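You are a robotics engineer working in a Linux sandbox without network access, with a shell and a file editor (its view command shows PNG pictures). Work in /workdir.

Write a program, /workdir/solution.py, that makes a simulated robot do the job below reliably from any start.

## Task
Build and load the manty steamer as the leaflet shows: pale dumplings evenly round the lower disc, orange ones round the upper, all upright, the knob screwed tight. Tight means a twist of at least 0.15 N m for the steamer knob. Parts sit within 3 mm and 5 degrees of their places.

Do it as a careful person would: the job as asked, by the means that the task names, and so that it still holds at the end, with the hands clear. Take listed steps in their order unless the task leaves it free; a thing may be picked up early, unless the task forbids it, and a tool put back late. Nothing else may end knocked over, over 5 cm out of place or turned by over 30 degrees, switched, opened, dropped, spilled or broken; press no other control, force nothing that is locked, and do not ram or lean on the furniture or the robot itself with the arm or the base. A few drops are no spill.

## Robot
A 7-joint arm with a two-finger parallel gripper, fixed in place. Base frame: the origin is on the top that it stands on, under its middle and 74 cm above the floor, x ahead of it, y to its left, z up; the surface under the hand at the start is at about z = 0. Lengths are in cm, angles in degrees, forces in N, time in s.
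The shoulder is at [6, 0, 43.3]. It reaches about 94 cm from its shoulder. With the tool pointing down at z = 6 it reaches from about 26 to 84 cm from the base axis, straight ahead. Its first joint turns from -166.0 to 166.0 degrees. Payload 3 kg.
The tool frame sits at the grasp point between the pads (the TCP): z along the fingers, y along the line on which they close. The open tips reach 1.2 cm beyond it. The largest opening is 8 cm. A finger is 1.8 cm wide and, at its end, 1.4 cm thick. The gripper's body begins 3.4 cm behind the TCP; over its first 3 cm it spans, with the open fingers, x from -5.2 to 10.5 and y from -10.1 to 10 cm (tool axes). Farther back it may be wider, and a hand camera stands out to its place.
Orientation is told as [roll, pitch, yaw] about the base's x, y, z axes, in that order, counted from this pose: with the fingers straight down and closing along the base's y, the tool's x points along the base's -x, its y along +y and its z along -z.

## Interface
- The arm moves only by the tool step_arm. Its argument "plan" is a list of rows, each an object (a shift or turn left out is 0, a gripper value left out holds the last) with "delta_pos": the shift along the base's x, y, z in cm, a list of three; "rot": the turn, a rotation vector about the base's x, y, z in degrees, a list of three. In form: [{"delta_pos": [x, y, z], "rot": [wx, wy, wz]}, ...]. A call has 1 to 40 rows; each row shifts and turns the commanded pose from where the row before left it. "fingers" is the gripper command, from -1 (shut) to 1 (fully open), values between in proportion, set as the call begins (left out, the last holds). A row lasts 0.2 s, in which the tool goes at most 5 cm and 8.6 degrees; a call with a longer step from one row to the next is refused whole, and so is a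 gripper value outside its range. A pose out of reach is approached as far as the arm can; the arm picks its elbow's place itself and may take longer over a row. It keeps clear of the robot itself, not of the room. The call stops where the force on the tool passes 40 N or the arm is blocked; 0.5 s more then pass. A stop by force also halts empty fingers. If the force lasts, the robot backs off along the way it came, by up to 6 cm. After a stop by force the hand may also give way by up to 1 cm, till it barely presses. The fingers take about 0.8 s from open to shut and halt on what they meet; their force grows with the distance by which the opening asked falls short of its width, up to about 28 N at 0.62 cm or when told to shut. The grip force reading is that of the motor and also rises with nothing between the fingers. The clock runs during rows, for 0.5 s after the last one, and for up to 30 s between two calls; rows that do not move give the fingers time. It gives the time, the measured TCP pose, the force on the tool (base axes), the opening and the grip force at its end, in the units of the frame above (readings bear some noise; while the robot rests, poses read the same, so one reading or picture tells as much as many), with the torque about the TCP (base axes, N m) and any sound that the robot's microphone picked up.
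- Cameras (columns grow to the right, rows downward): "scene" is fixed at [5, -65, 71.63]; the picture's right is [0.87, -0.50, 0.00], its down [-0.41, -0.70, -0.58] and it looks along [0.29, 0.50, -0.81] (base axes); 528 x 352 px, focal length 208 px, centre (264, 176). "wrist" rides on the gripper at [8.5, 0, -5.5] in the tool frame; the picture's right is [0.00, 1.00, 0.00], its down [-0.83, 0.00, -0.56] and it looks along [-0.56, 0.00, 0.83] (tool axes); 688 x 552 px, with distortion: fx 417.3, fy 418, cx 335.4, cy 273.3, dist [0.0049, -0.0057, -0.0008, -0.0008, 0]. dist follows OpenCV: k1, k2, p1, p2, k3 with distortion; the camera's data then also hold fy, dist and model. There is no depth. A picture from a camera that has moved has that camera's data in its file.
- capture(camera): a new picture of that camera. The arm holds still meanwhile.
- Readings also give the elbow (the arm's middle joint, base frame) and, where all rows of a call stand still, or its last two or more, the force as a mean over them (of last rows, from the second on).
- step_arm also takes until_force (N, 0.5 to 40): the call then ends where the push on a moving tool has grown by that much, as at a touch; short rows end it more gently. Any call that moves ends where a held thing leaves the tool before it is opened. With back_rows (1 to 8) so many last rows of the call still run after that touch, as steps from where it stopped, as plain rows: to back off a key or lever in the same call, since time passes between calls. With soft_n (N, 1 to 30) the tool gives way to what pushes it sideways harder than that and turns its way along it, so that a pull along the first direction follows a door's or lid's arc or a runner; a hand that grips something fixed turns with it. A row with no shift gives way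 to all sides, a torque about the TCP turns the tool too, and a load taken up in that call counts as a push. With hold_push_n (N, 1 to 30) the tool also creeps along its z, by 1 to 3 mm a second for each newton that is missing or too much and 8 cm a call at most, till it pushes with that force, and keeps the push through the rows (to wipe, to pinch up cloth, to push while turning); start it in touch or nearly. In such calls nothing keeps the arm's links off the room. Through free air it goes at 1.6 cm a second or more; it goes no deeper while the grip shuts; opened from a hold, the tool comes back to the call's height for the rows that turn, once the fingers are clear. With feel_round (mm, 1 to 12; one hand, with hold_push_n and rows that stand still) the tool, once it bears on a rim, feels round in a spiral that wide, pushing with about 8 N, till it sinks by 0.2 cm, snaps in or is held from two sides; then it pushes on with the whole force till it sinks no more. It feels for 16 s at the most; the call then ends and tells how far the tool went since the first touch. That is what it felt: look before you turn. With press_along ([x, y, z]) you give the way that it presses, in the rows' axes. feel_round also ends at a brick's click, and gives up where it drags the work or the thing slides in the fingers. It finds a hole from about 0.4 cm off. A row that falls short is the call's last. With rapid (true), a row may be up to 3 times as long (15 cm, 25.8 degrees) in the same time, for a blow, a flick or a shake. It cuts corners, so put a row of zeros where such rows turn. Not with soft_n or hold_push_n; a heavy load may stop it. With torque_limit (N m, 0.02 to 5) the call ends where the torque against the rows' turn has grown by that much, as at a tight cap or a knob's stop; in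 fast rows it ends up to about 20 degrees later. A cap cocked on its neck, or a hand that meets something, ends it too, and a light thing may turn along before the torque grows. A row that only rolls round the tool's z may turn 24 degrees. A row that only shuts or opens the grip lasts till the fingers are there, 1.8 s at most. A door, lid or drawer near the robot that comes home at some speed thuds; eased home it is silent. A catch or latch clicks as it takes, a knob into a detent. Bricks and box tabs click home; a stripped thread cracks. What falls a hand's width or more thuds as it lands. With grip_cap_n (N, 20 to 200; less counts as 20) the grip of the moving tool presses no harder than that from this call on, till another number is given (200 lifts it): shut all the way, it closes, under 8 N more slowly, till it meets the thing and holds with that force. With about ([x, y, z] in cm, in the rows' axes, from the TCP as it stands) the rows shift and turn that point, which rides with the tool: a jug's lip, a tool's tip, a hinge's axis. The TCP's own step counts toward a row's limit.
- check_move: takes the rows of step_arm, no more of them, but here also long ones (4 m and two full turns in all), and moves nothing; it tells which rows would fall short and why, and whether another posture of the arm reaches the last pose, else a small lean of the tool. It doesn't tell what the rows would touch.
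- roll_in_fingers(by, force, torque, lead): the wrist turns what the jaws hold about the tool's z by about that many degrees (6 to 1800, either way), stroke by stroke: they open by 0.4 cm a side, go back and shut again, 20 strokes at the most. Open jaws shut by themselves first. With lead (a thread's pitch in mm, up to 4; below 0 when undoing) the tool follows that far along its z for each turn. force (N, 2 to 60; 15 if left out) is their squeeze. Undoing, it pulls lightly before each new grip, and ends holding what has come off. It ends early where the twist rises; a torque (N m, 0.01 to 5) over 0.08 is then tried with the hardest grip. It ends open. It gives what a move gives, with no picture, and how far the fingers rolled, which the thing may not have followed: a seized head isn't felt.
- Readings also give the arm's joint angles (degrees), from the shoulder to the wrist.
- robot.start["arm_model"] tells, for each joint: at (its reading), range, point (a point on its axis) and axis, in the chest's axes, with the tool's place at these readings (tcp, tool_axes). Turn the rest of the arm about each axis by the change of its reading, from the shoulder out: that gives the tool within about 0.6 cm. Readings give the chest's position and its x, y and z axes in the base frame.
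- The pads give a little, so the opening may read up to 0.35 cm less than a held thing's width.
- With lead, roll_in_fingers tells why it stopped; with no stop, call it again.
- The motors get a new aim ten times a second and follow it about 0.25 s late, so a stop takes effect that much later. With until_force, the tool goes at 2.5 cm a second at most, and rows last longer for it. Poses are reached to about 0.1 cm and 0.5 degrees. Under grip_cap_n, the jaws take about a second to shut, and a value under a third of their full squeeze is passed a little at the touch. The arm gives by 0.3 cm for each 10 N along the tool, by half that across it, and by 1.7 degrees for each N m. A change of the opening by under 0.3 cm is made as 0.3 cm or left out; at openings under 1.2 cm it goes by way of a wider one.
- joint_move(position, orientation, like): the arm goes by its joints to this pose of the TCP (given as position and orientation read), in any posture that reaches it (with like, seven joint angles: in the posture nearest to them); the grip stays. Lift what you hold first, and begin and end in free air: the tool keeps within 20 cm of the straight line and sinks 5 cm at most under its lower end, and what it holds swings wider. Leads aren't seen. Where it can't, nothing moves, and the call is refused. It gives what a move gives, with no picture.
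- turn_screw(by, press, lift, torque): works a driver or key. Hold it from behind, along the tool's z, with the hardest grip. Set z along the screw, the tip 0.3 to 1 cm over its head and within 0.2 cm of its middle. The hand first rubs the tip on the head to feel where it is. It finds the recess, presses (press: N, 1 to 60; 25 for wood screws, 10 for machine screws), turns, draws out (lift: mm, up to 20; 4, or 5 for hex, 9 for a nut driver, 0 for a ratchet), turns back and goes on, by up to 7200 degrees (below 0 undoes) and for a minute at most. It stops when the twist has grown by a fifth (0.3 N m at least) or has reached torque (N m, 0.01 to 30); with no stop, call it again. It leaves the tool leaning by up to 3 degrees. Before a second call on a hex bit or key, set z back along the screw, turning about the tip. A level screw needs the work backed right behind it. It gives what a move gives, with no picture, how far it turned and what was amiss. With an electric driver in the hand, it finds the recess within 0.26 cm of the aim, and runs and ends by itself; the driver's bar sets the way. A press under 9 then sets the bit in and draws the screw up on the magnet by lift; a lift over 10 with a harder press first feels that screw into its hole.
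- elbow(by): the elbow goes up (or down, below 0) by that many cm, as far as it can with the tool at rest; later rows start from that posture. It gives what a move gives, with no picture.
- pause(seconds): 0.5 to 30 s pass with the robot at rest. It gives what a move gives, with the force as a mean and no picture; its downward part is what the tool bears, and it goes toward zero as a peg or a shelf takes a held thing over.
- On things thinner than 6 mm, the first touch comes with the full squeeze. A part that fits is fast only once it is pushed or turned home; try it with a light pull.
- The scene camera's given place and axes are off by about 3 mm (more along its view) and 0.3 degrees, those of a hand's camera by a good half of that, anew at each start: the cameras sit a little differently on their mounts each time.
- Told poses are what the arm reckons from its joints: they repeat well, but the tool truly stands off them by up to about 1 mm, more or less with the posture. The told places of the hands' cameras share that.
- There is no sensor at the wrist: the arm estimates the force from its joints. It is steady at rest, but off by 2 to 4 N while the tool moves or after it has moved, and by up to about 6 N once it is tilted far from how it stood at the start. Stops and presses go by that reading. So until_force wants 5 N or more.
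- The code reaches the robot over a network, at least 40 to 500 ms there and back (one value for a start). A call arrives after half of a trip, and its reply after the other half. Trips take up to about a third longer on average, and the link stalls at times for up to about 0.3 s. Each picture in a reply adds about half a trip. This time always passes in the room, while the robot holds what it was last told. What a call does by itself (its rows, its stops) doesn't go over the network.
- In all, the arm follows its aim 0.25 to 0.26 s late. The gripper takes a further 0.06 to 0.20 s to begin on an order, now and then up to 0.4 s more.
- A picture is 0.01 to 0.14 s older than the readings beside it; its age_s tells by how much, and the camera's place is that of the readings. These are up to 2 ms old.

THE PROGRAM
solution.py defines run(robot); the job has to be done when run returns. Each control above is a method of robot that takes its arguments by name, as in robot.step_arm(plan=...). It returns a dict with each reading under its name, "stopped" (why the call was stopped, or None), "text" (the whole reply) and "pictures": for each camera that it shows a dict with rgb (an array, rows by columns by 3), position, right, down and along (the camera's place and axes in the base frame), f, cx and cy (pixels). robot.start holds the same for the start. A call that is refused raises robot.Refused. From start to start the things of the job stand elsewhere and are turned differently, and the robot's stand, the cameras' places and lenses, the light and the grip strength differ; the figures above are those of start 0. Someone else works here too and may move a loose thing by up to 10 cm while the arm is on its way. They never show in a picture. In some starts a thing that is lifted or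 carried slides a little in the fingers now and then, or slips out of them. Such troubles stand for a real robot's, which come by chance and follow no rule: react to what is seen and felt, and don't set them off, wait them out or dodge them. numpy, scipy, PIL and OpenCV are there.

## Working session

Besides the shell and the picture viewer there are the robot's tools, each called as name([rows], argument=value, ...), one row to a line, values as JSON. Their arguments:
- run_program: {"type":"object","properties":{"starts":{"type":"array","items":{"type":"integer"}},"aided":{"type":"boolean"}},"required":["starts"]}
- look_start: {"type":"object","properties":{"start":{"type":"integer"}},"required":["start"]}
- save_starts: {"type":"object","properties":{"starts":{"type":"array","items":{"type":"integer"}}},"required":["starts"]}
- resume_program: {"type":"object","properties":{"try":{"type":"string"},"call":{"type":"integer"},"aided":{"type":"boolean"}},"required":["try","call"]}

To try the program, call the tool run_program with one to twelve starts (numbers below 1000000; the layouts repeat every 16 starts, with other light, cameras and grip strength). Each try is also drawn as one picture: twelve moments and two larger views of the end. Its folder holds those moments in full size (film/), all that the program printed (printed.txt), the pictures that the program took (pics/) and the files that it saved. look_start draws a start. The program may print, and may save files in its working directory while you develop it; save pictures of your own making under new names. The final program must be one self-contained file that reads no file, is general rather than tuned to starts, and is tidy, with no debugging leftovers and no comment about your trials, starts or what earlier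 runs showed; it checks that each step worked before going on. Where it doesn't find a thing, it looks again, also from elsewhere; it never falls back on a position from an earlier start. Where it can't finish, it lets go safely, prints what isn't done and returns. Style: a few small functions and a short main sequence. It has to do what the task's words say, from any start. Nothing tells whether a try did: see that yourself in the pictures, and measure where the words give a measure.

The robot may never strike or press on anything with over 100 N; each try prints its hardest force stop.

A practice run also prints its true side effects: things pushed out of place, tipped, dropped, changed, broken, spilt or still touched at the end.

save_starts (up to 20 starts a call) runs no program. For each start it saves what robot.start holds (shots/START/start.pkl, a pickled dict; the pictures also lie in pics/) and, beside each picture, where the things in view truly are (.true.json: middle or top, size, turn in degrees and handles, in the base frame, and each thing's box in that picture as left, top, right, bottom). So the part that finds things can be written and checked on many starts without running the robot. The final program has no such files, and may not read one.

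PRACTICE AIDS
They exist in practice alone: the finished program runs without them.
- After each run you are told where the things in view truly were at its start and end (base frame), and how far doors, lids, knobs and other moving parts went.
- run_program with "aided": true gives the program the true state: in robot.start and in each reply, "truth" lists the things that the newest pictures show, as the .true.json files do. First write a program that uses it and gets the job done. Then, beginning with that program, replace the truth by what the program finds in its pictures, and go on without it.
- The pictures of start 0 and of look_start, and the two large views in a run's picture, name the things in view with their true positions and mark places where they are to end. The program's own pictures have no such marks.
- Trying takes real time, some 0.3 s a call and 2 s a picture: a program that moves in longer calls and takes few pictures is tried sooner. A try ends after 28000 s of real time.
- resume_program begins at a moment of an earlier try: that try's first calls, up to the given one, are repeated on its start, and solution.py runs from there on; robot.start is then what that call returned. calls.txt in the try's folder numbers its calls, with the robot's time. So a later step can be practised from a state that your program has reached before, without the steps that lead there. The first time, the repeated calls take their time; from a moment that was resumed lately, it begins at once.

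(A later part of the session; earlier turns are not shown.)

```bash
cd /workdir; ls; ls src; wc -l src/*; cat lg.sh; ./lg.sh 027_start10 200 | tail -80
```

```text
d1.txt
d2.txt
dev.py
dry.py
exp0.py
exp1.py
exp2.py
exp3.py
exp4.py
kin.py
lg.sh
lib0.py
mk.sh
mont.py
pics
probe_rows.pkl
runs
rv.py
shots
solution.py
src
src_022
start0
t1.py
t10.py
t11.py
t12.py
t13.py
t14.py
t15.py
t16.py
t17.py
t18.py
t19.py
t2.py
t20.py
t21.py
t22.py
t23.py
t24.py
t25.py
t26.py
t27.py
t28.py
t3.py
t4.py
t5.py
t6.py
t7.py
t8.py
t9.py
v
a_head.py
b_vision.py
c_arm.py
d_plan.py
e_find.py
f_job.py
z_dev.py
  117 src/a_head.py
  173 src/b_vision.py
  158 src/c_arm.py
  241 src/d_plan.py
  117 src/e_find.py
  310 src/f_job.py
   52 src/z_dev.py
 1168 total
#!/bin/sh
# short log of a run
grep -v "^$" runs/$1/printed.txt | grep -v "seen disc 1.0\| jaw \|closed\|carried\|found\|Setback:\|in hand\|calib" | grep -v "stopped in row 1: the held thing left" | awk '(!/seen/ || $0 !~ / 0\.[6-9][0-9]* \[/) && (!/holds/ || $3 < 0.45)' | sed 's/the commanded pose.*//; s/ dumpling//' | cut -c1-${2:-170}
[1011/103]      twist 0.089 -0.138 [('disc', 156.0), ('disc', -143.0), ('knob', -104.0)]
[1019/104]      twist 0.064 -0.138 [('disc', 156.0), ('disc', -143.0), ('knob', -107.0)]
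[1027/105]      twist 0.092 -0.138 [('disc', 156.0), ('disc', -143.0), ('knob', -110.0)]
[1035/106]      twist 0.096 -0.138 [('disc', 156.0), ('disc', -143.0), ('knob', -113.0)]
[1043/107]      twist 0.184 -0.138 [('disc', 156.0), ('disc', -143.0), ('knob', -115.0)]
[1051/108]      twist 0.214 -0.138 [('disc', 156.0), ('disc', -143.0), ('knob', -118.0)]
[1059/109]      twist 0.068 -0.138 [('disc', 156.0), ('disc', -143.0), ('knob', -121.0)]
[1067/110]      twist 0.069 -0.138 [('disc', 156.0), ('disc', -143.0), ('knob', -123.0)]
[1075/111]      twist 0.168 -0.138 [('disc', 156.0), ('disc', -143.0), ('knob', -125.0)]
[1083/112]      twist 0.193 -0.138 [('disc', 156.0), ('disc', -143.0), ('knob', -128.0)]
[1086/112]       > roll_in_fingers the grip shut on nothing ['fingers rolled: 10.0', 'strokes: 1']
[1110/113]      twist 0.06 -0.202 [('disc', 153.0), ('disc', -147.0), ('knob', -76.0)]
[1118/114]      twist 0.118 -0.202 [('disc', 153.0), ('disc', -147.0), ('knob', -76.0)]
[1126/115]      twist 0.127 -0.202 [('disc', 153.0), ('disc', -147.0), ('knob', -74.0)]
[1134/116]      twist 0.05 -0.202 [('disc', 153.0), ('disc', -147.0), ('knob', -72.0)]
[1142/117]      twist 0.26 -0.202 [('disc', 153.0), ('disc', -147.0), ('knob', -72.0)]
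[1150/118]      twist 0.255 -0.202 [('disc', 153.0), ('disc', -147.0), ('knob', -70.0)]
[1158/119]      twist 0.088 -0.202 [('disc', 153.0), ('disc', -147.0), ('knob', -69.0)]
[1166/120]      twist 0.128 -0.202 [('disc', 153.0), ('disc', -147.0), ('knob', -67.0)]
[1174/121]      twist 0.188 -0.202 [('disc', 153.0), ('disc', -147.0), ('knob', -67.0)]
[1182/122]      twist 0.135 -0.202 [('disc', 153.0), ('disc', -147.0), ('knob', -62.0)]
[1186/123]   seen disc 0.0 None err None [  0. 153.]
[1186/123] SETBACK the disc is not where it was
[1224/137]       > roll_in_fingers the grip shut on nothing ['fingers rolled: 219.0', 'strokes: 7']
[1248/138]      twist -0.125 -0.083 [('disc', 140.0), ('disc', -159.0), ('knob', -74.0)]
[1256/139]      twist 0.012 -0.083 [('disc', 140.0), ('disc', -159.0), ('knob', -74.0)]
[1264/140]      twist 0.048 -0.083 [('disc', 140.0), ('disc', -159.0), ('knob', -74.0)]
[1272/141]      twist -0.017 -0.083 [('disc', 140.0), ('disc', -159.0), ('knob', -74.0)]
[1280/142]      twist -0.127 -0.083 [('disc', 140.0), ('disc', -159.0), ('knob', -74.0)]
[1288/143]      twist -0.155 -0.083 [('disc', 140.0), ('disc', -159.0), ('knob', -74.0)]
[1296/144]      twist -0.055 -0.083 [('disc', 140.0), ('disc', -159.0), ('knob', -74.0)]
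[1304/145]      twist 0.02 -0.083 [('disc', 140.0), ('disc', -159.0), ('knob', -74.0)]
[1312/146]      twist 0.182 -0.083 [('disc', 140.0), ('disc', -159.0), ('knob', -73.0)]
[1320/147]      twist -0.003 -0.083 [('disc', 140.0), ('disc', -159.0), ('knob', -73.0)]
[1323/147]       > roll_in_fingers the jaws are shut, and hold nothing ['fingers rolled: 0.0', 'strokes: 0']
[1347/148]      twist 0.041 -0.074 [('disc', 140.0), ('disc', -159.0), ('knob', -68.0)]
[1355/149]      twist -0.002 -0.074 [('disc', 140.0), ('disc', -159.0), ('knob', -66.0)]
[1363/150]      twist 0.156 -0.074 [('disc', 140.0), ('disc', -159.0), ('knob', -64.0)]
[1371/151]      twist 0.138 -0.074 [('disc', 140.0), ('disc', -159.0), ('knob', -63.0)]
[1379/152]      twist 0.116 -0.074 [('disc', 140.0), ('disc', -159.0), ('knob', -60.0)]
[1387/153]      twist -0.068 -0.074 [('disc', 140.0), ('disc', -160.0), ('knob', -58.0)]
[1395/154]      twist 0.194 -0.074 [('disc', 140.0), ('disc', -160.0), ('knob', -54.0)]
[1403/155]      twist -0.029 -0.074 [('disc', 140.0), ('disc', -160.0), ('knob', -52.0)]
[1411/156]      twist 0.034 -0.074 [('disc', 140.0), ('disc', -160.0), ('knob', -49.0)]
[1419/157]      twist 0.019 -0.074 [('disc', 140.0), ('disc', -160.0), ('knob', -47.0)]
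[1422/157]       > roll_in_fingers the jaws are shut, and hold nothing ['fingers rolled: 0.0', 'strokes: 0']
[1446/158]      twist -0.013 -0.051 [('disc', 139.0), ('disc', -160.0), ('knob', -94.0)]
[1454/159]      twist 0.068 -0.051 [('disc', 139.0), ('disc', -160.0), ('knob', -94.0)]
[1462/160]      twist -0.021 -0.051 [('disc', 139.0), ('disc', -160.0), ('knob', -94.0)]
[1470/161]      twist -0.066 -0.051 [('disc', 139.0), ('disc', -160.0), ('knob', -94.0)]
[1478/162]      twist -0.129 -0.051 [('disc', 139.0), ('disc', -160.0), ('knob', -94.0)]
[1486/163]      twist -0.026 -0.051 [('disc', 139.0), ('disc', -160.0), ('knob', -94.0)]
[1494/164]      twist -0.049 -0.051 [('disc', 139.0), ('disc', -160.0), ('knob', -94.0)]
[1502/165]      twist 0.031 -0.051 [('disc', 139.0), ('disc', -160.0), ('knob', -94.0)]
[1510/166]      twist -0.014 -0.051 [('disc', 139.0), ('disc', -160.0), ('knob', -94.0)]
[1518/167]      twist -0.011 -0.051 [('disc', 139.0), ('disc', -160.0), ('knob', -94.0)]
[1521/167]       > roll_in_fingers the jaws are shut, and hold nothing ['fingers rolled: 0.0', 'strokes: 0']
[1545/168]      twist -0.146 -0.089 [('disc', 139.0), ('disc', -161.0), ('knob', -95.0)]
[1553/169]      twist -0.024 -0.089 [('disc', 139.0), ('disc', -161.0), ('knob', -95.0)]
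[1561/170]      twist 0.029 -0.089 [('disc', 139.0), ('disc', -161.0), ('knob', -95.0)]
[1569/171]      twist 0.001 -0.089 [('disc', 139.0), ('disc', -161.0), ('knob', -95.0)]
[1577/172]      twist -0.158 -0.089 [('disc', 139.0), ('disc', -161.0), ('knob', -95.0)]
[1585/173]      twist -0.001 -0.089 [('disc', 139.0), ('disc', -161.0), ('knob', -95.0)]
[1593/174]      twist 0.086 -0.089 [('disc', 139.0), ('disc', -161.0), ('knob', -95.0)]
[1601/175]      twist 0.131 -0.089 [('disc', 139.0), ('disc', -161.0), ('knob', -95.0)]
[1609/176]      twist 0.201 -0.089 [('disc', 139.0), ('disc', -161.0), ('knob', -95.0)]
[1617/177]      twist -0.001 -0.089 [('disc', 139.0), ('disc', -161.0), ('knob', -95.0)]
[1621/178]   seen disc 0.0 None err None [  0. 139.]
[1621/178] SETBACK the disc is not where it was
[1656/191]       > step_arm None ["out of reach, approached as far as the arm can: row 8 (row 8: the arm would meet the robot's body; short by 0.8 cm and 0.0 degrees)"]
[1656/191] SETBACK the arm fell short
[1691/204]       > step_arm None ["out of reach, approached as far as the arm can: row 7 (row 7: the arm would meet the robot's body; short by 0.5 cm and 0.0 degrees)"]
[1691/204] SETBACK the arm fell short
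[1726/217]       > step_arm None ["out of reach, approached as far as the arm can: row 8 (row 8: the arm would meet the robot's body; short by 0.9 cm and 0.0 degrees)"]
[1726/217] SETBACK the arm fell short
[1761/230]       > step_arm None ["out of reach, approached as far as the arm can: row 7 (row 7: the arm would meet the robot's body; short by 0.4 cm and 0.0 degrees)"]
[1761/230] SETBACK the arm fell short
[1796/243]       > step_arm None ["out of reach, approached as far as the arm can: row 7 (row 7: the arm would meet the robot's body; short by 0.5 cm and 0.0 degrees)"]
[1796/243] SETBACK the arm fell short
Not done: knob tight
```

```bash
cd /workdir; cat src/a_head.py src/b_vision.py
```

```text
"""Build and load the manty steamer: disc, pale dumplings, disc, orange dumplings, knob.

Lengths are in cm and angles in degrees, in the robot's base frame unless said otherwise.
"""
from copy import copy
from dataclasses import dataclass
from itertools import islice

import cv2
import numpy as np
from scipy.ndimage import binary_opening, distance_transform_edt
from scipy.optimize import least_squares
from scipy.spatial import Delaunay
from scipy.spatial.transform import Rotation, Slerp

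UP = np.array([0.0, 0.0, 1.0])
DOWN = np.diag([-1.0, 1.0, -1.0])  # the tool's axes at orientation zero


# ---------------------------------------------------------------- the parts

@dataclass(eq=False)
class Kind:
    """A round part. Colours are told as the logarithms of green, red/green and green/blue."""
    name: str
    count: int
    profile: list  # (radius, height) of the circles that span its outline
    solids: list  # (inner radius, outer radius, height) of the tubes that the hand has to miss
    contrast: tuple  # the mix of colours in which it is brighter than its surroundings
    colours: tuple  # the lowest and highest colours inside its outline
    grip_height: float = 0.0
    opening: float = 0.0  # of the fingers, to pass over it
    soft: bool = False

    @property
    def radius(self):
        return max(self.profile)[0]


@dataclass(eq=False)
class Thing:
    kind: Kind
    at: np.ndarray  # the middle of its foot
    fixed: bool = False  # it has its place on the steamer for good
    short: float = 0.0  # how far the fingers stop short of their usual grip on it


STEEL = (4.0, -0.2, -0.2), (6.0, 0.25, 0.3)
STAND = Kind("stand", 1, [(8.03, 0.8)], [(0, 8.0, 0.8), (0, 0.5, 14.8)], (0, -1, 0), STEEL)
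DISC = Kind("disc", 2, [(10.0, 0.1), (10.0, 1.2)], [(9.6, 10.0, 1.2), (0, 1.3, 5.6)], (0, -1, 0), STEEL,
            4.5, 5.0)
PALE = Kind("pale dumpling", 5, [(2.1, 0.1), (2.53, 0.6), (2.57, 1.1), (2.33, 1.95), (1.75, 2.7), (0.65, 3.7)],
            [(0, 2.55, 2.0), (0, 1.6, 3.7)], (0.7, -2, 0), ((4.3, -0.15, -0.05), (6.0, 0.2, 0.35)), 1.5, 6.2, True)
ORANGE = Kind("orange dumpling", 5, [(2.15, 0.2), (2.45, 0.5), (2.54, 1.2), (2.45, 2.1), (1.95, 2.8), (1.0, 3.2)],
              [(0, 2.55, 3.2)], (0, 0, 1), ((3.3, 0.2, 0.6), (5.6, 0.8, 2.0)), 1.5, 6.2, True)
KNOB = Kind("knob", 1, [(1.2, 0.0), (1.87, 2.0), (1.87, 3.3), (1.55, 3.7)], [(0, 1.9, 3.7)], (-0.4, -1, 0),
            ((0.0, -0.2, -0.3), (4.5, 0.22, 0.3)), 3.0, 5.6)
KINDS = STAND, DISC, KNOB, ORANGE, PALE

BOARD_TOP = 1.2
SEATS = 2.2, 7.8, 13.4  # where the lower disc, the upper disc and the knob rest on the rod
ROD_TOP = 14.8
DISC_FLOOR = 0.35
HOLE_RINGS = np.array([2.536, 3.894, 5.263, 6.624, 7.989, 9.078])  # radii of a disc's perforations
RING = 6.2  # radius of the circle of dumplings on the leaflet
BRIM = 5.33  # the opening at which the fingers stand just off a dumpling
SLACK = 0.22  # a dumpling that is farther from its slot is set again
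KNOB_SLIDE = 0.72  # how far the knob goes down the rod before its thread bites
PITCH = 1.25  # of the thread, in mm
TWIST = 0.27  # N m, that the knob is tightened to
REACH = 105.0  # no part lies farther from the robot


def polar(radius, angle, z=0.0):
    radius, angle, z = np.broadcast_arrays(radius, np.radians(angle), z)
    return np.stack([radius * np.cos(angle), radius * np.sin(angle), z], -1)


def bearing(v):
    return np.degrees(np.arctan2(v[..., 1], v[..., 0]))


def span(v):
    """The level length of a vector."""
    return np.hypot(v[..., 0], v[..., 1])


def wrap(angle):
    return (angle + 180) % 360 - 180


def turn(vector):
    return Rotation.from_rotvec(vector, degrees=True).as_matrix()


def attitude(heading, tilt):
    """Tool axes for a grip whose fingers close along a level line; a positive tilt raises the camera."""
    angles = np.stack(np.broadcast_arrays(heading, tilt), -1)
    return Rotation.from_euler("ZY", angles, degrees=True).as_matrix() @ DOWN


def circles(profile, step):
    return np.concatenate([polar(radius, np.arange(0, 360, step), z) for radius, z in profile])


def level_grid(middle, reach, step):
    steps = step * np.arange(-int(reach / step), int(reach / step) + 1)
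    return middle + np.stack(np.meshgrid(steps, steps, 0.0), -1)[:, :, 0]


def finger_points(opening):
    """Points round both fingers, in tool axes."""
    sections = [(1.2, 1.4), (0.2, 1.4), (-0.8, 1.5), (-2.1, 2.1), (-3.4, 2.7)]
    return np.array([[x, side * (opening / 2 + y), z] for side in (-1, 1) for z, thickness in sections
                     for x in (-0.9, 0.0, 0.9) for y in np.linspace(0, thickness, 4)])


# ---------------------------------------------------------------- seeing

class View:
    """A picture of the wrist camera, freed of distortion, and the pose that it was taken from."""

    def __init__(self, picture, tcp, tool, opening, mount):
        self.picture, self.tool = picture, tool
        self.lens = np.array([[picture["f"], 0, picture["cx"]], [0, picture.get("fy", picture["f"]), picture["cy"]],
                              [0, 0, 1.0]])
        rgb = cv2.undistort(np.float32(picture["rgb"]), self.lens, np.array(picture.get("dist", np.zeros(5))))
        red, green, blue = cv2.split(np.log(cv2.GaussianBlur(rgb, (0, 0), 0.8) + 8))
        self.colour = cv2.merge([green, red - green, green - blue])
        self.correct(mount)
        hidden = np.zeros(green.shape, np.uint8)
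        for finger in np.split(tcp + finger_points(opening) @ tool.T, 2):
            cv2.fillConvexPoly(hidden, cv2.convexHull(np.int32(self.project(finger))), 1)
        hidden = cv2.dilate(hidden, np.ones((25, 25), np.uint8))
        hidden[:3] = hidden[-3:] = hidden[:, :3] = hidden[:, -3:] = 1
        self.colour[hidden > 0] = np.nan

    def correct(self, mount):
        """Allow for the camera's shift and turn on its mount (six numbers, in tool axes)."""
        self.origin = self.picture["position"] + self.tool @ mount[:3]
        self.axes = np.array([self.picture[k] for k in ("right", "down", "along")]) @ turn(self.tool @ mount[3:]).T

    def project(self, points):
        image = (points - self.origin) @ (self.lens @ self.axes).T
        return image[..., :2] / np.maximum(image[..., 2:], 1e-3)

    def on_plane(self, pixels, point, normal=UP):
        rays = np.c_[pixels, np.ones(len(pixels))] @ np.linalg.inv(self.lens @ self.axes).T
        return self.origin + rays * ((point - self.origin) @ normal / (rays @ normal))[:, None]

    def sample(self, pixels):
        """The colours at a table of pixels; NaN outside the picture and on the fingers."""
        return cv2.remap(self.colour, np.float32(np.clip(pixels, -9, 9999)), None, cv2.INTER_LINEAR,
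                         borderValue=(np.nan,) * 3)

    def from_above(self, middle, reach, cell):
        """A level square of points round this middle, and the colours that they show in."""
        points = level_grid(middle, reach, cell)
        return points, self.sample(self.project(points))


def colour_gap(first, second):
    return np.linalg.norm((first - second) * [1, 3, 2], axis=-1)


def outline(view, kind, at):
    """Points of the kind's outline, from its foot, and their outward directions in the picture."""
    points = circles(kind.profile, 3)
    outward = polar(1.0, np.arange(0, 360, 6))[:, :2]
    return points[np.argmax(view.project(at + points) @ outward.T, 0)], outward


def edge_score(view, kind, feet):
    """How well the outline is borne out, up to 1, at each of some places close together."""
    points, outward = outline(view, kind, feet.mean(0))
    pixels = view.project(feet[:, None] + points)
    across, along = (colour_gap(view.sample(pixels - step), view.sample(pixels + step)) ** 2
                     for step in (2 * outward, 2 * outward[:, ::-1] * [1, -1]))
    seen = np.isfinite(across + along).sum(1)
    return np.nansum((across - along) / (across + along + 0.01), 1) / np.maximum(seen, 0.7 * len(points))


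def snap_to_edges(view, kind, at):
    """Shift a place by a few pixels so that the outline lies on the picture's edges."""
    points, outward = outline(view, kind, at)
    pixels, offsets = view.project(at + points), np.arange(-6, 6.1, 0.5)
    colours = view.sample(pixels[:, None] + offsets[:, None] * outward[:, None])
    gap = np.nan_to_num(colour_gap(colours[:, :-4], colours[:, 4:]))
    weight = np.clip(gap.max(1) / 0.15, 0, 1) * np.isfinite(colours).all((1, 2))
    edges = pixels + offsets[2:-2][gap.argmax(1), None] * outward

    def misfit(shift):
        return weight * ((view.project(at + [*shift, 0] + points) - edges) * outward).sum(1)
    return at + [*least_squares(misfit, np.zeros(2), loss="soft_l1").x, 0]


def fit_outline(view, kind, near, reach):
    """The best place for the kind within reach of a guess at the same height, and its score."""
    for width, step in ((reach, 0.12), (0.45, 0.05)):
        feet = level_grid(near, width, step).reshape(-1, 3)
        near = feet[edge_score(view, kind, feet).argmax()]
    at = snap_to_edges(view, kind, near)
    inside = view.sample(view.project(at + circles(kind.profile, 15) * [0.6, 0.6, 1])[None])[0]
    inside = inside[np.isfinite(inside[:, 0])]
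    lowest, highest = kind.colours
    fitting = ((inside > lowest) & (inside < highest)).all(1)
    return at, edge_score(view, kind, at[None])[0] if len(inside) and fitting.mean() > 0.6 else 0.0


def round_spots(view, kind, level):
    """Rough places all over the picture where something as wide as the kind stands on this level."""
    (radius, height), cell = max(kind.profile), 0.25
    grid, colours = view.from_above(np.r_[view.origin[:2], level + height], 70, cell)
    flat = cv2.GaussianBlur(colours @ np.float32(kind.contrast), (0, 0), 1)
    slope = np.nan_to_num(np.stack(np.gradient(flat)))
    slope /= np.sqrt((slope ** 2).sum(0) + 0.03 ** 2)
    size = int(radius / cell) + 3
    offset = np.mgrid[-size:size + 1, -size:size + 1]
    distance = np.maximum(np.hypot(*offset), 1)
    ring = np.exp(-(distance - radius / cell) ** 2)
    votes = -sum(cv2.filter2D(s, -1, o / distance * ring / ring.sum()) for s, o in zip(slope, offset))
    peaks = (votes > 0.45) & (votes == cv2.dilate(votes, np.ones((9, 9), np.uint8)))
    return grid[peaks] - height * UP


def holes(view, floor, reach):
    """The pixels of dark spots as large as a disc's holes, on a level floor within reach of this point."""
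    cell = 0.05
    points, colours = view.from_above(floor, reach, cell)
    shade = np.nan_to_num(colours[..., 0], nan=0.0)
    dark = cv2.morphologyEx(shade, cv2.MORPH_BLACKHAT, cv2.getStructuringElement(cv2.MORPH_ELLIPSE, (19, 19)))
    _, _, stats, middles = cv2.connectedComponentsWithStats(np.uint8((dark > 0.5) | (shade == 0)))
    width, height, area = stats[:, 2:].T
    middles = middles[(area > 25) & (area < 170) & (area > 0.55 * width * height)]
    return view.project(points[0, 0] + cell * np.c_[middles, np.zeros(len(middles))])


def ring_misfit(view, pixels, floor, normal=UP):
    """How far each spot lies from the nearest ring of holes of a disc whose floor has this middle."""
    radii = np.linalg.norm(view.on_plane(pixels, floor, normal) - floor, axis=1)
    return radii - HOLE_RINGS[np.abs(radii[:, None] - HOLE_RINGS).argmin(1)]


def fit_disc(view, near, reach=1.5):
    """A disc's foot, its axis and the pixels of its holes, from a guess of the foot; None if it isn't there."""
    floor = near + DISC_FLOOR * UP
    pixels = holes(view, floor, reach + 10)
    spots = view.on_plane(pixels, floor)
    for width, step in ((reach, 0.25), (0.3, 0.1)):
        floors = level_grid(floor, width, step).reshape(-1, 3)
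        off = np.abs(span(spots - floors[:, None])[..., None] - HOLE_RINGS).min(-1)
        floor = floors[np.exp(-(off / 0.25) ** 2).sum(1).argmax()]
    if (span(spots - floor) < 9.5).sum() < 25:
        return None

    def pose(x):
        return floor + x[:3], turn([*x[3:], 0]) @ UP
    x = np.zeros(5)
    for slack in (0.15, 0.03):
        x = least_squares(lambda x: ring_misfit(view, pixels, *pose(x)), x, loss="arctan", f_scale=slack).x
    floor, axis = pose(x)
    good = np.abs(ring_misfit(view, pixels, floor, axis)) < 0.04
    on_disc = np.linalg.norm(view.on_plane(pixels, floor, axis) - floor, axis=1) < 9.4
    if good.sum() < max(25, 0.5 * on_disc.sum()) or np.linalg.norm(x[:3]) > 2.5:
        return None
    return floor - DISC_FLOOR * axis, axis, pixels[good]


def in_sight(view, kind, at):
    """Whether nearly all of a thing's outline would show in the picture."""
    points, _ = outline(view, kind, at)
    return np.isfinite(view.sample(view.project(at + points)[None])[0, :, 0]).mean() > 0.85


def sightings(views, kind, levels, ground):
    """Places where the views agree on a thing of the kind, the surest first, each after its score.

    It is sought on these levels, and ground(view, spot) tells what it would really stand on.
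    """
    found = []
    for view, spot in [(view, spot) for view in views for level in levels for spot in round_spots(view, kind, level)]:
        spot = view.on_plane(view.project(spot[None]), ground(view, spot) * UP)[0]
        if span(spot) > REACH or any(span(spot - at) < 1.0 for _, at in found):
            continue
        at, score = fit_outline(view, kind, spot, 1.5)
        if score > 0.55 and in_sight(view, kind, at):
            nearest = sorted((v for v in views if in_sight(v, kind, at)), key=lambda v: span(v.origin - at))
            fits = sorted((fit_outline(v, kind, at, 1.2) for v in nearest[:3]), key=lambda fit: -fit[1])[:2]
            found.append((sum(score for _, score in fits) / (len(fits) + 0.05), fits[0][0]))
    return sorted(found, key=lambda sighting: -sighting[0])
```

```bash
cd /workdir; cat src/c_arm.py src/d_plan.py
```

```text
# ---------------------------------------------------------------- the arm

class Setback(Exception):
    """A step did not go as planned."""


class Kinematics:
    """The arm's model; every method takes a batch of postures or poses."""

    def __init__(self, start):
        model = start["arm_model"]
        self.at = np.array(model["at"])
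        self.axes = np.array(model["axis"]) / np.linalg.norm(model["axis"], axis=1, keepdims=True)
        self.points = np.array(model["point"] + [model["tcp"]]) + start["chest position"]
        self.tool = Rotation.from_matrix(np.transpose(model["tool_axes"])).as_matrix()
        self.low, self.high = np.transpose(model["range"])
        self.shoulder = self.points[0]

    def forward(self, q):
        """The joints' points followed by the TCP, the joints' axes, and the tool's axes."""
        frame = np.broadcast_to(np.eye(3), (len(q), 3, 3))
        points, axes = [np.broadcast_to(self.shoulder, (len(q), 3))], []
        for j in range(7):
            axes.append(frame @ self.axes[j])
            frame = frame @ turn((q[:, j, None] - self.at[j]) * self.axes[j])
            points.append(points[-1] + frame @ (self.points[j + 1] - self.points[j]))
        return np.stack(points, 1), np.stack(axes, 1), frame @ self.tool

    def solve(self, tcp, tool, q, rounds, elbow_up=0.0):
        """Postures near q for these poses, and whether they reach them."""
        for left in range(rounds, -1, -1):
            points, axes, now = self.forward(q)
            error = np.c_[(tcp - points[:, 7]) / 30, Rotation.from_matrix(tool @ now.swapaxes(1, 2)).as_rotvec()]
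            if not left:
                return q, np.linalg.norm(error, axis=1) < 0.003
            effect = np.concatenate([np.cross(axes, points[:, 7:] - points[:, :7]) / 30, axes], 2)
            used = (2 * q - self.low - self.high) / (self.high - self.low)
            step = -(0.15 * used ** 9 + elbow_up * used * [0, 0, 0.3, 0, 0.05, 0, 0]) * (left > 4)
            damping = (3e-4 + 0.05 * (error ** 2).sum(1))[:, None, None] * np.eye(6)
            rest = error[..., None] - effect.swapaxes(1, 2) @ step[..., None]
            step = step + (effect @ np.linalg.solve(effect.swapaxes(1, 2) @ effect + damping, rest))[..., 0]
            step /= np.maximum(1, np.abs(step).max(1, keepdims=True) / 0.4)
            q = np.clip(q + np.degrees(step), self.low + 2, self.high - 2)

    def posture(self, tcp, tool):
        """Postures with the elbow up for these poses, and whether they reach them."""
        q = np.tile([0.0, 25, 0, 115, 0, 35, 0], (len(tool), 1))
        q[:, 0] = bearing(tcp - 20 * tool[:, :, 2] - self.shoulder)
        q[:, 6] = wrap(q[:, 0] - bearing(tool[:, :, 1]) + 135) - 45
        return self.solve(tcp, tool, q, 35, elbow_up=1.0)

    def margin(self, q):
        return np.minimum(q - self.low, self.high - q).min(-1)


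def rows_through(tcps, turns):
    rots = (turns[1:] * turns[:-1].inv()).as_rotvec(degrees=True)
    return [{"delta_pos": shift.tolist(), "rot": rot.tolist()} for shift, rot in zip(np.diff(tcps, axis=0), rots)]


class Arm:
    """The robot's controls, in absolute poses."""

    def __init__(self, robot):
        self.robot, self.model = robot, Kinematics(robot.start)
        self.mount = np.zeros(6)
        self.load, self.trail = None, []  # the thing in the fingers, and the poses since it was gripped
        self.note(robot.start)

    def note(self, reply):
        self.reply, self.tcp, self.opening = reply, np.array(reply["position"]), reply["gripper_width"]
        self.tool = Rotation.from_euler("xyz", reply["orientation"], degrees=True).as_matrix() @ DOWN
        self.q = np.array(reply["joint angles"])
        return reply["stopped"]

    def follow(self, tcps, tools, speed=3.5, **options):
        """Glide through these poses at up to so many cm a row; tells how many of them it has left behind."""
        way = np.vstack([self.tcp, tcps])
        turns = Rotation.from_matrix(np.concatenate([[self.tool], tools]))
        rows = np.maximum(np.linalg.norm(np.diff(way, axis=0), axis=1) / speed,
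                          np.degrees((turns[1:] * turns[:-1].inv()).magnitude()) / 7.5)
        marks = np.r_[0, np.cumsum(rows + 1e-6)]
        for begin, end in zip(*[np.linspace(0, marks[-1], int(marks[-1] / 24) + 2)[k:] for k in (0, 1)]):
            s = np.linspace(0, 1, int(1.5 * (end - begin)) + 4)
            s = np.clip(begin + (end - begin) * s * s * (3 - 2 * s), 0, marks[-1])
            plan = rows_through(np.transpose([np.interp(s, marks, column) for column in way.T]), Slerp(marks, turns)(s))
            if self.note(self.robot.step_arm(plan=plan, **options)):
                break
        behind = (np.linalg.norm(way - self.tcp, axis=1) + 5 * (turns * Rotation.from_matrix(self.tool.T)).magnitude()).argmin()
        self.trail += list(zip(way, turns.as_matrix()))[:behind + 1]
        return behind

    def move(self, tcp, **options):
        self.follow([tcp], [self.tool], **options)

    def go(self, tcps, tools, **options):
        """Like follow, for a way that has to be gone to its end. A lightly held load may pass for lost."""
        tcps, tools = np.reshape(tcps, (-1, 3)), np.reshape(tools, (-1, 3, 3))
        for _ in range(8):
            behind = min(self.follow(tcps, tools, **options), len(tcps) - 1)
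            stopped = self.reply["stopped"]
            if not (stopped and "left the tool" in stopped and self.holds()):
                break
            tcps, tools = tcps[behind:], tools[behind:]
        if stopped or np.linalg.norm(self.tcp - tcps[-1]) > 1.0:
            raise Setback(stopped or "the arm fell short")

    def can_go(self, tcps, tools):
        plan = rows_through(np.vstack([self.tcp, tcps]), Rotation.from_matrix(np.concatenate([[self.tool], tools])))
        return "fall short" not in self.robot.check_move(plan=plan)["text"]

    def settle(self, tcp, tool):
        """Take out what a move has left of the way to a pose."""
        for _ in range(3):
            if np.linalg.norm(tcp - self.tcp) < 0.04 and np.abs(tool - self.tool).max() < 0.004:
                break
            self.go(tcp, tool, speed=1.0)

    def swing(self, tcp, tool, q):
        """Go by the joints to a pose high over the table."""
        orientation = Rotation.from_matrix(tool @ DOWN).as_euler("xyz", degrees=True)
        try:
            stopped = self.note(self.robot.joint_move(position=tcp.tolist(), orientation=orientation.tolist(),
                                                      like=q.tolist()))
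        except self.robot.Refused as refusal:
            stopped = str(refusal)
        if stopped:
            raise Setback(stopped)

    def fingers(self, opening, cap=20):
        self.note(self.robot.step_arm(plan=[{}], fingers=opening / 4 - 1, grip_cap_n=cap))

    def rest(self):
        self.note(self.robot.step_arm(plan=[{}]))
        return self.reply

    def holds(self):
        """Whether the load is between the fingers."""
        if self.load and self.load.kind.soft:
            grip = np.mean([self.rest()["grasp_force"] for _ in range(6)])
            log('     holds', grip, self.opening)
            return grip > 0.22
        return bool(self.load) and self.rest()["gripper_width"] > 2.0

    def roll(self, angle):
        """Screw on what is between the fingers; tells why it was stopped, or None."""
        return self.note(self.robot.roll_in_fingers(by=angle, force=20, torque=0.25, lead=PITCH))

    def open(self, opening):
        if abs(opening - self.opening) > 0.25:
            self.fingers(opening)
            self.rest()

    def look(self):
        picture = self.robot.capture(camera="wrist")["pictures"]["wrist"]
        return View(picture, self.tcp, self.tool, self.opening, self.mount)


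# ---------------------------------------------------------------- finding a way

def box_points(low, high):
    """Points on a box's faces."""
    ticks = [np.linspace(a, b, int((b - a) / 1.4) + 2) for a, b in zip(low, high)]
    points = np.stack(np.meshgrid(*ticks), -1).reshape(-1, 3)
    return points[((points == low) | (points == high)).any(1)]


HAND = np.vstack([  # in tool axes: the palm, the box on its back, the camera, its stalk and the flange
    box_points((-2.05, -10.1, -9.8), (2.05, 10.1, -3.4)),
    box_points((-5.2, -1.6, -8.2), (-3.0, 1.6, -4.8)),
    box_points((-1.2, -1.3, -2.35), (1.2, 1.3, 0.0)) @ turn([0, -34, 0]).T + [8.25, 0, -5.65],
    np.linspace((3.0, 0, -8.5), (7.0, 0, -7.0), 4),
    polar(4.4, np.arange(0, 360, 20), -10.7)])
WRIST = np.array([[0, 0, -14.5, 4.6], [0, 0, -20, 4.6], [0, 0, -25, 4.6], [-4.4, -4.4, -13.4, 2.9]])  # balls
PLATE = np.array([[-18.7, -12.7, 7.3], [14.2, 21.2, 9.7]])  # that the arm stands on
COLUMN = np.array([[6.0, 0.0, 8.5, 50.0], [-1.0, 0.0, 10.0, 24.0]])  # the arm's foot: x, y, radius and top
CELLS = np.dstack([*np.mgrid[-70:130, -130:130], np.zeros((200, 260))])  # of the table's maps
CAMERA = np.array([8.5, 0, -5.5])  # in tool axes
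ALL_TILTS = -50, -42, -35, -28, -20, -10, 0, 10, 20, 30, 37, 44, 51
ATTEMPTS = 8
HOVER = 7.0  # how far before a grip the hand stops to look
HIGH = 32.0  # from this height up the hand is clear of everything on the table
GATE = 14.0  # a low load goes round the rod at this distance


def look_up(chart, points):
    cell = np.clip(np.int32(points - CELLS[0, 0] + 0.5), 0, np.subtract(CELLS.shape, 1))
    return chart[cell[..., 0], cell[..., 1]]


class Table:
    """What is known of the table and the things on it."""

    def __init__(self):
        self.things = []
        self.phase = 0.0  # the bearing of the rings' first slot
        self.room = None  # how far each cell is from anything tall
        self.top_room = None  # how far it is from the end of the bare top

    def all(self, kind):
        return [thing for thing in self.things if thing.kind is kind]

    def loose(self, kind):
        return [thing for thing in self.all(kind) if not thing.fixed]

    @property
    def rod(self):
        return self.all(STAND)[0].at

    @property
    def top(self):
        """The highest disc on the rod, or else the stand."""
        return max(self.all(STAND) + [disc for disc in self.all(DISC) if disc.fixed], key=lambda thing: thing.at[2])

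    def on_steamer(self, thing):
        return thing.kind is STAND or span(thing.at - self.rod) < 10 and thing.at[2] >= SEATS[0]

    def close_stack(self):
        """A part has gone on the rod: all that is on the steamer by now stays as it is."""
        for thing in self.things:
            thing.fixed = self.on_steamer(thing)

    def ground(self, view, spot):
        """The height of what a small thing at this spot stands on: a disc, a board or the red table."""
        under = [disc.at[2] + DISC_FLOOR for disc in self.all(DISC) if span(spot - disc.at) < 9.5]
        red = view.sample(view.project(spot + circles([(3.3, 0.0)], 10))[None])[0] @ [0, 1, -1]
        return max(under) if under else 0.0 if (red > 0.35).sum() > (red < 0.35).sum() else BOARD_TOP

    def room_among_things(self, things):
        return np.min([span(CELLS - thing.at) - thing.kind.radius for thing in things], 0)

    def make_maps(self, views):
        """What hides the reddish table or floor in every view, and is no part, is tall; the top lies among the parts."""
        colours = np.array([view.sample(view.project(CELLS)) for view in views])
        open_view = [cv2.morphologyEx(np.uint8(red > 0.22), cv2.MORPH_OPEN, np.ones((5, 5))) for red in colours[..., 1]]
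        tall = (np.isfinite(colours[..., 1]).sum(0) > 1) & ~np.any(open_view, 0)
        tall &= (CELLS[..., 0] > PLATE[1, 0] + 1) | (np.abs(CELLS[..., 1]) > 32)
        tall &= self.room_among_things(self.things) > 3
        self.room = np.minimum(distance_transform_edt(~binary_opening(tall, np.ones((7, 7)))), 99)
        outlines = np.vstack([thing.at + circles(thing.kind.profile, 30) for thing in self.things])
        among = Delaunay(outlines[:, :2]).find_simplex(CELLS[..., :2]) >= 0
        bare = (colours @ [0, 1, -1] > 0.35).any(0) | (self.room_among_things(self.all(DISC)) < 1)
        self.top_room = distance_transform_edt(bare & among)

    def free_places(self, shoulder):
        """A few places on the bare top that are easy to work at, the best first."""
        room = np.minimum(self.top_room + 2, self.room_among_things(self.things))
        merit = np.minimum(room, 10) + np.minimum(span(CELLS - self.rod), 26) / 2
        merit = np.where(room > 6, merit - np.abs(span(CELLS - shoulder) - 50) / 5, -np.inf)
        for _ in range(3):
            if np.isfinite(merit.max()):
                place = CELLS.reshape(-1, 3)[merit.argmax()]
                merit[span(CELLS - place) < 12] = -np.inf
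                yield place

    def distance(self, points, without=None):
        """From each point to the nearest obstacle but the table top."""
        nearest = look_up(self.room, points) - 1.0
        beyond = np.maximum(PLATE[0] - points, points - PLATE[1])
        nearest = np.minimum(nearest, np.linalg.norm(np.maximum(beyond, 0), axis=-1))
        tubes = [(*thing.at[:2], inner, outer, thing.at[2] + height) for thing in self.things
                 for inner, outer, height in thing.kind.solids if thing is not without or inner]
        for x, y, inner, outer, top in tubes:
            low = points[..., 2] < top + 4
            radius, z = span(points[low] - [x, y, 0]), points[low][:, 2]
            aside = np.maximum(np.maximum(radius - outer, inner - radius), 0)
            nearest[low] = np.minimum(nearest[low], np.hypot(aside, np.maximum(z - top, 0)))
        return nearest

    def clearance(self, model, q, opening, thing, floor=0.0):
        """The least room round the fingers, hand and forearm in each posture, not counting the thing."""
        joints, axes, tool = model.forward(q)

        def placed(points):
            return joints[:, 7:] + points @ tool.swapaxes(1, 2)
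        elbow, wrist = joints[:, 3:4], joints[:, 4:5]
        body = np.concatenate([placed(HAND), placed(WRIST[:, :3]), wrist + axes[:, 5:6] * [[-4], [4]],
                               wrist + (elbow - wrist) * [[0.2], [0.4]]], 1)
        radii = np.r_[np.zeros(len(HAND)), WRIST[:, 3], [6.0] * 4]
        floor = np.where(look_up(self.top_room, body) > 2, floor, max(floor, BOARD_TOP))
        room = np.minimum(self.distance(body, thing), body[..., 2] - floor)
        for x, y, radius, top in COLUMN:
            room = np.minimum(room, np.maximum(span(body - [x, y, 0]) - radius, body[..., 2] - top))
        fingers = self.distance(placed(finger_points(opening)), thing) + 0.3
        camera = span(placed(CAMERA[None]) - model.shoulder) - 11.5  # the robot keeps it well off itself
        return np.hstack([room - radii, fingers, camera]).min(1)


@dataclass
class Route:
    """A way to take a thing and bring it over its goal, as poses of the hand."""
    thing: Thing
    goal: np.ndarray
    tcps: np.ndarray
    tools: np.ndarray
    posture: np.ndarray  # at the high pose before the grip
    cost: float


def grip_point(thing, foot, tool):
    """Where the TCP holds a thing: as low as the fingertips allow."""
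    tips = 1.2 * np.abs(tool[..., 2, 2]) + 0.9 * np.abs(tool[..., 2, 0])
    return foot + np.maximum(thing.kind.grip_height, tips + 0.3)[..., None] * UP - thing.short * tool[..., 2]


def high_point(model, tcp, tool):
    """A place high over this one where the arm is at ease with the tool held that way."""
    wrist = tcp - 20 * tool[..., 2] - model.shoulder
    outward = np.clip(span(wrist), 40, 58) - span(wrist)
    return tcp * [1, 1, 0] + polar(outward, bearing(wrist), HIGH)


def carry_way(start, goal, rod, level):
    """Places of a load's foot, from over the start to over the goal; a goal beside the rod is met from outside."""
    corners = [start, goal]
    if 1 < span(goal - rod) < GATE and span(goal - start) > 3:
        first, radius = bearing(start - rod), GATE if level < goal[2] + 4.5 else RING + 1
        corners[1:1] = rod + polar(radius, first + np.linspace(0, wrap(bearing(goal - rod) - first), 9))
    marks = np.r_[0, np.cumsum(span(np.diff(corners, axis=0)) + 1e-6)]
    along = np.linspace(0, marks[-1], 21)
    return np.stack([np.interp(along, marks, np.array(corners)[:, k]) for k in (0, 1)] + [along * 0 + level], -1)


def strain(model, q, reached, clearance):
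    """A cost for postures that are cramped or near a joint's limit; infinite for those that won't do."""
    cost = 6 * np.maximum(2.0 - clearance, 0) ** 2 + (np.maximum(16 - model.margin(q), 0) / 5) ** 2
    cost += (np.maximum(42 - q[:, 3], 0) / 5) ** 2 + (q[:, 2] / 60) ** 2
    return np.where(reached & (clearance > 0.45), cost, np.inf)


def rate_grips(model, table, thing, foot, tools):
    """The postures that hold the thing with its foot at this place, and their costs."""
    q, reached = model.posture(grip_point(thing, foot, tools), tools)
    clearance = np.zeros(len(q))
    clearance[reached] = table.clearance(model, q[reached], thing.kind.opening, thing, foot[2])
    return q, strain(model, q, reached, clearance)


def rate_way(model, table, thing, q, tcps, tools):
    """Track some ways, each from its posture: the last postures and the worst cost on each way."""
    worst = np.zeros(len(q))
    for tcp, tool in zip(tcps.swapaxes(0, 1), tools.swapaxes(0, 1)):
        q, reached = model.solve(tcp, tool, q, 6)
        worst = np.maximum(worst, strain(model, q, reached, table.clearance(model, q, thing.kind.opening, thing)))
    return q, worst


def rate_exit(model, table, thing, q, foot, tools):
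    """Rate the way between a grip and the high pose."""
    grips = grip_point(thing, foot, tools)
    hovers = grips - HOVER * tools[:, :, 2]
    way = np.concatenate([np.linspace(grips, hovers, 4)[1:], np.linspace(hovers, high_point(model, hovers, tools), 6)])
    return rate_way(model, table, thing, q, way.swapaxes(0, 1), np.repeat(tools[:, None], len(way), 1))


def boxed_in(model, table, thing):
    """Whether the hand could no longer get at a thing once the steamer beside it is built up to its turn."""
    later = copy(table)
    seats = SEATS[:1 if thing.kind is PALE else 2]
    later.things = table.all(STAND) + [Thing(DISC, table.rod + seat * UP) for seat in seats]
    tools = attitude(*(a.ravel() for a in np.meshgrid(np.arange(0, 360, 7.5), ALL_TILTS)))
    q, cost = rate_grips(model, later, thing, thing.at, tools)
    best = np.argsort(cost)[:20]
    return np.isinf(cost[best] + rate_exit(model, later, thing, q[best], thing.at, tools[best])[1]).all()


def load_way(thing, goal, rod, level, tool, spin):
    """The poses of the hand from the lift of a thing to the level over its goal."""
    lift = thing.at - 2.5 * tool[:, 2] + UP  # back along the tool, from under what overhangs
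    feet = np.vstack([lift, carry_way(lift, goal, rod, level)])
    tools = turn(np.clip(np.linspace(-0.05, 1.15, len(feet)), 0, 1)[:, None] * spin * UP) @ tool
    return grip_point(thing, feet, tools), tools


def plan_routes(model, table, thing, goal, tilts, level):
    """Routes that bring a thing's foot to the goal, over at least this level, the easiest first."""
    heading, tilt = (a.ravel() for a in np.meshgrid(np.arange(0, 360, 7.5), tilts))
    tools = attitude(heading, tilt)
    q_take, cost_take = rate_grips(model, table, thing, thing.at, tools)
    q_put, cost_put = rate_grips(model, table, thing, goal, tools)
    cost = cost_take[:, None] + cost_put + (np.abs(tilt) / 15)[:, None] + np.abs(q_take[:, None] - q_put).sum(-1) / 100
    cost[tilt[:, None] != tilt] = np.inf
    order = np.argsort(cost, axis=None)[:np.isfinite(cost).sum()]
    for batch, extra in [(order[:30], 0), (order[:30], 5), (order[30:330:5], 0), (order[:600:10], 10)]:
        if not len(batch):
            continue
        take, put = np.unravel_index(batch, cost.shape)
        by_joints = (q_put[put] - q_take[take]) @ [1, 0, 1, 0, 0, 0, -1]
        spins = by_joints + wrap(heading[put] - heading[take] - by_joints)
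        tcps, held = map(np.array, zip(*[load_way(thing, goal, table.rod, level + extra, tool, spin)
                                         for tool, spin in zip(tools[take], spins)]))
        postures, way_in = rate_exit(model, table, thing, q_take[take], thing.at, tools[take])
        q, carrying = rate_way(model, table, thing, q_take[take], tcps, held)
        descent = grip_point(thing, goal + [2 * UP, 0 * UP], held[:, -2:])
        q, lowering = rate_way(model, table, thing, q, descent, held[:, -2:])
        _, way_out = rate_exit(model, table, thing, q, goal, tools[put])
        total = cost[take, put] + way_in + np.maximum(carrying, lowering) + way_out
        for i in np.argsort(total)[:np.isfinite(total).sum()][:9:4]:
            yield Route(thing, goal, tcps[i], held[i], postures[i], total[i])
```

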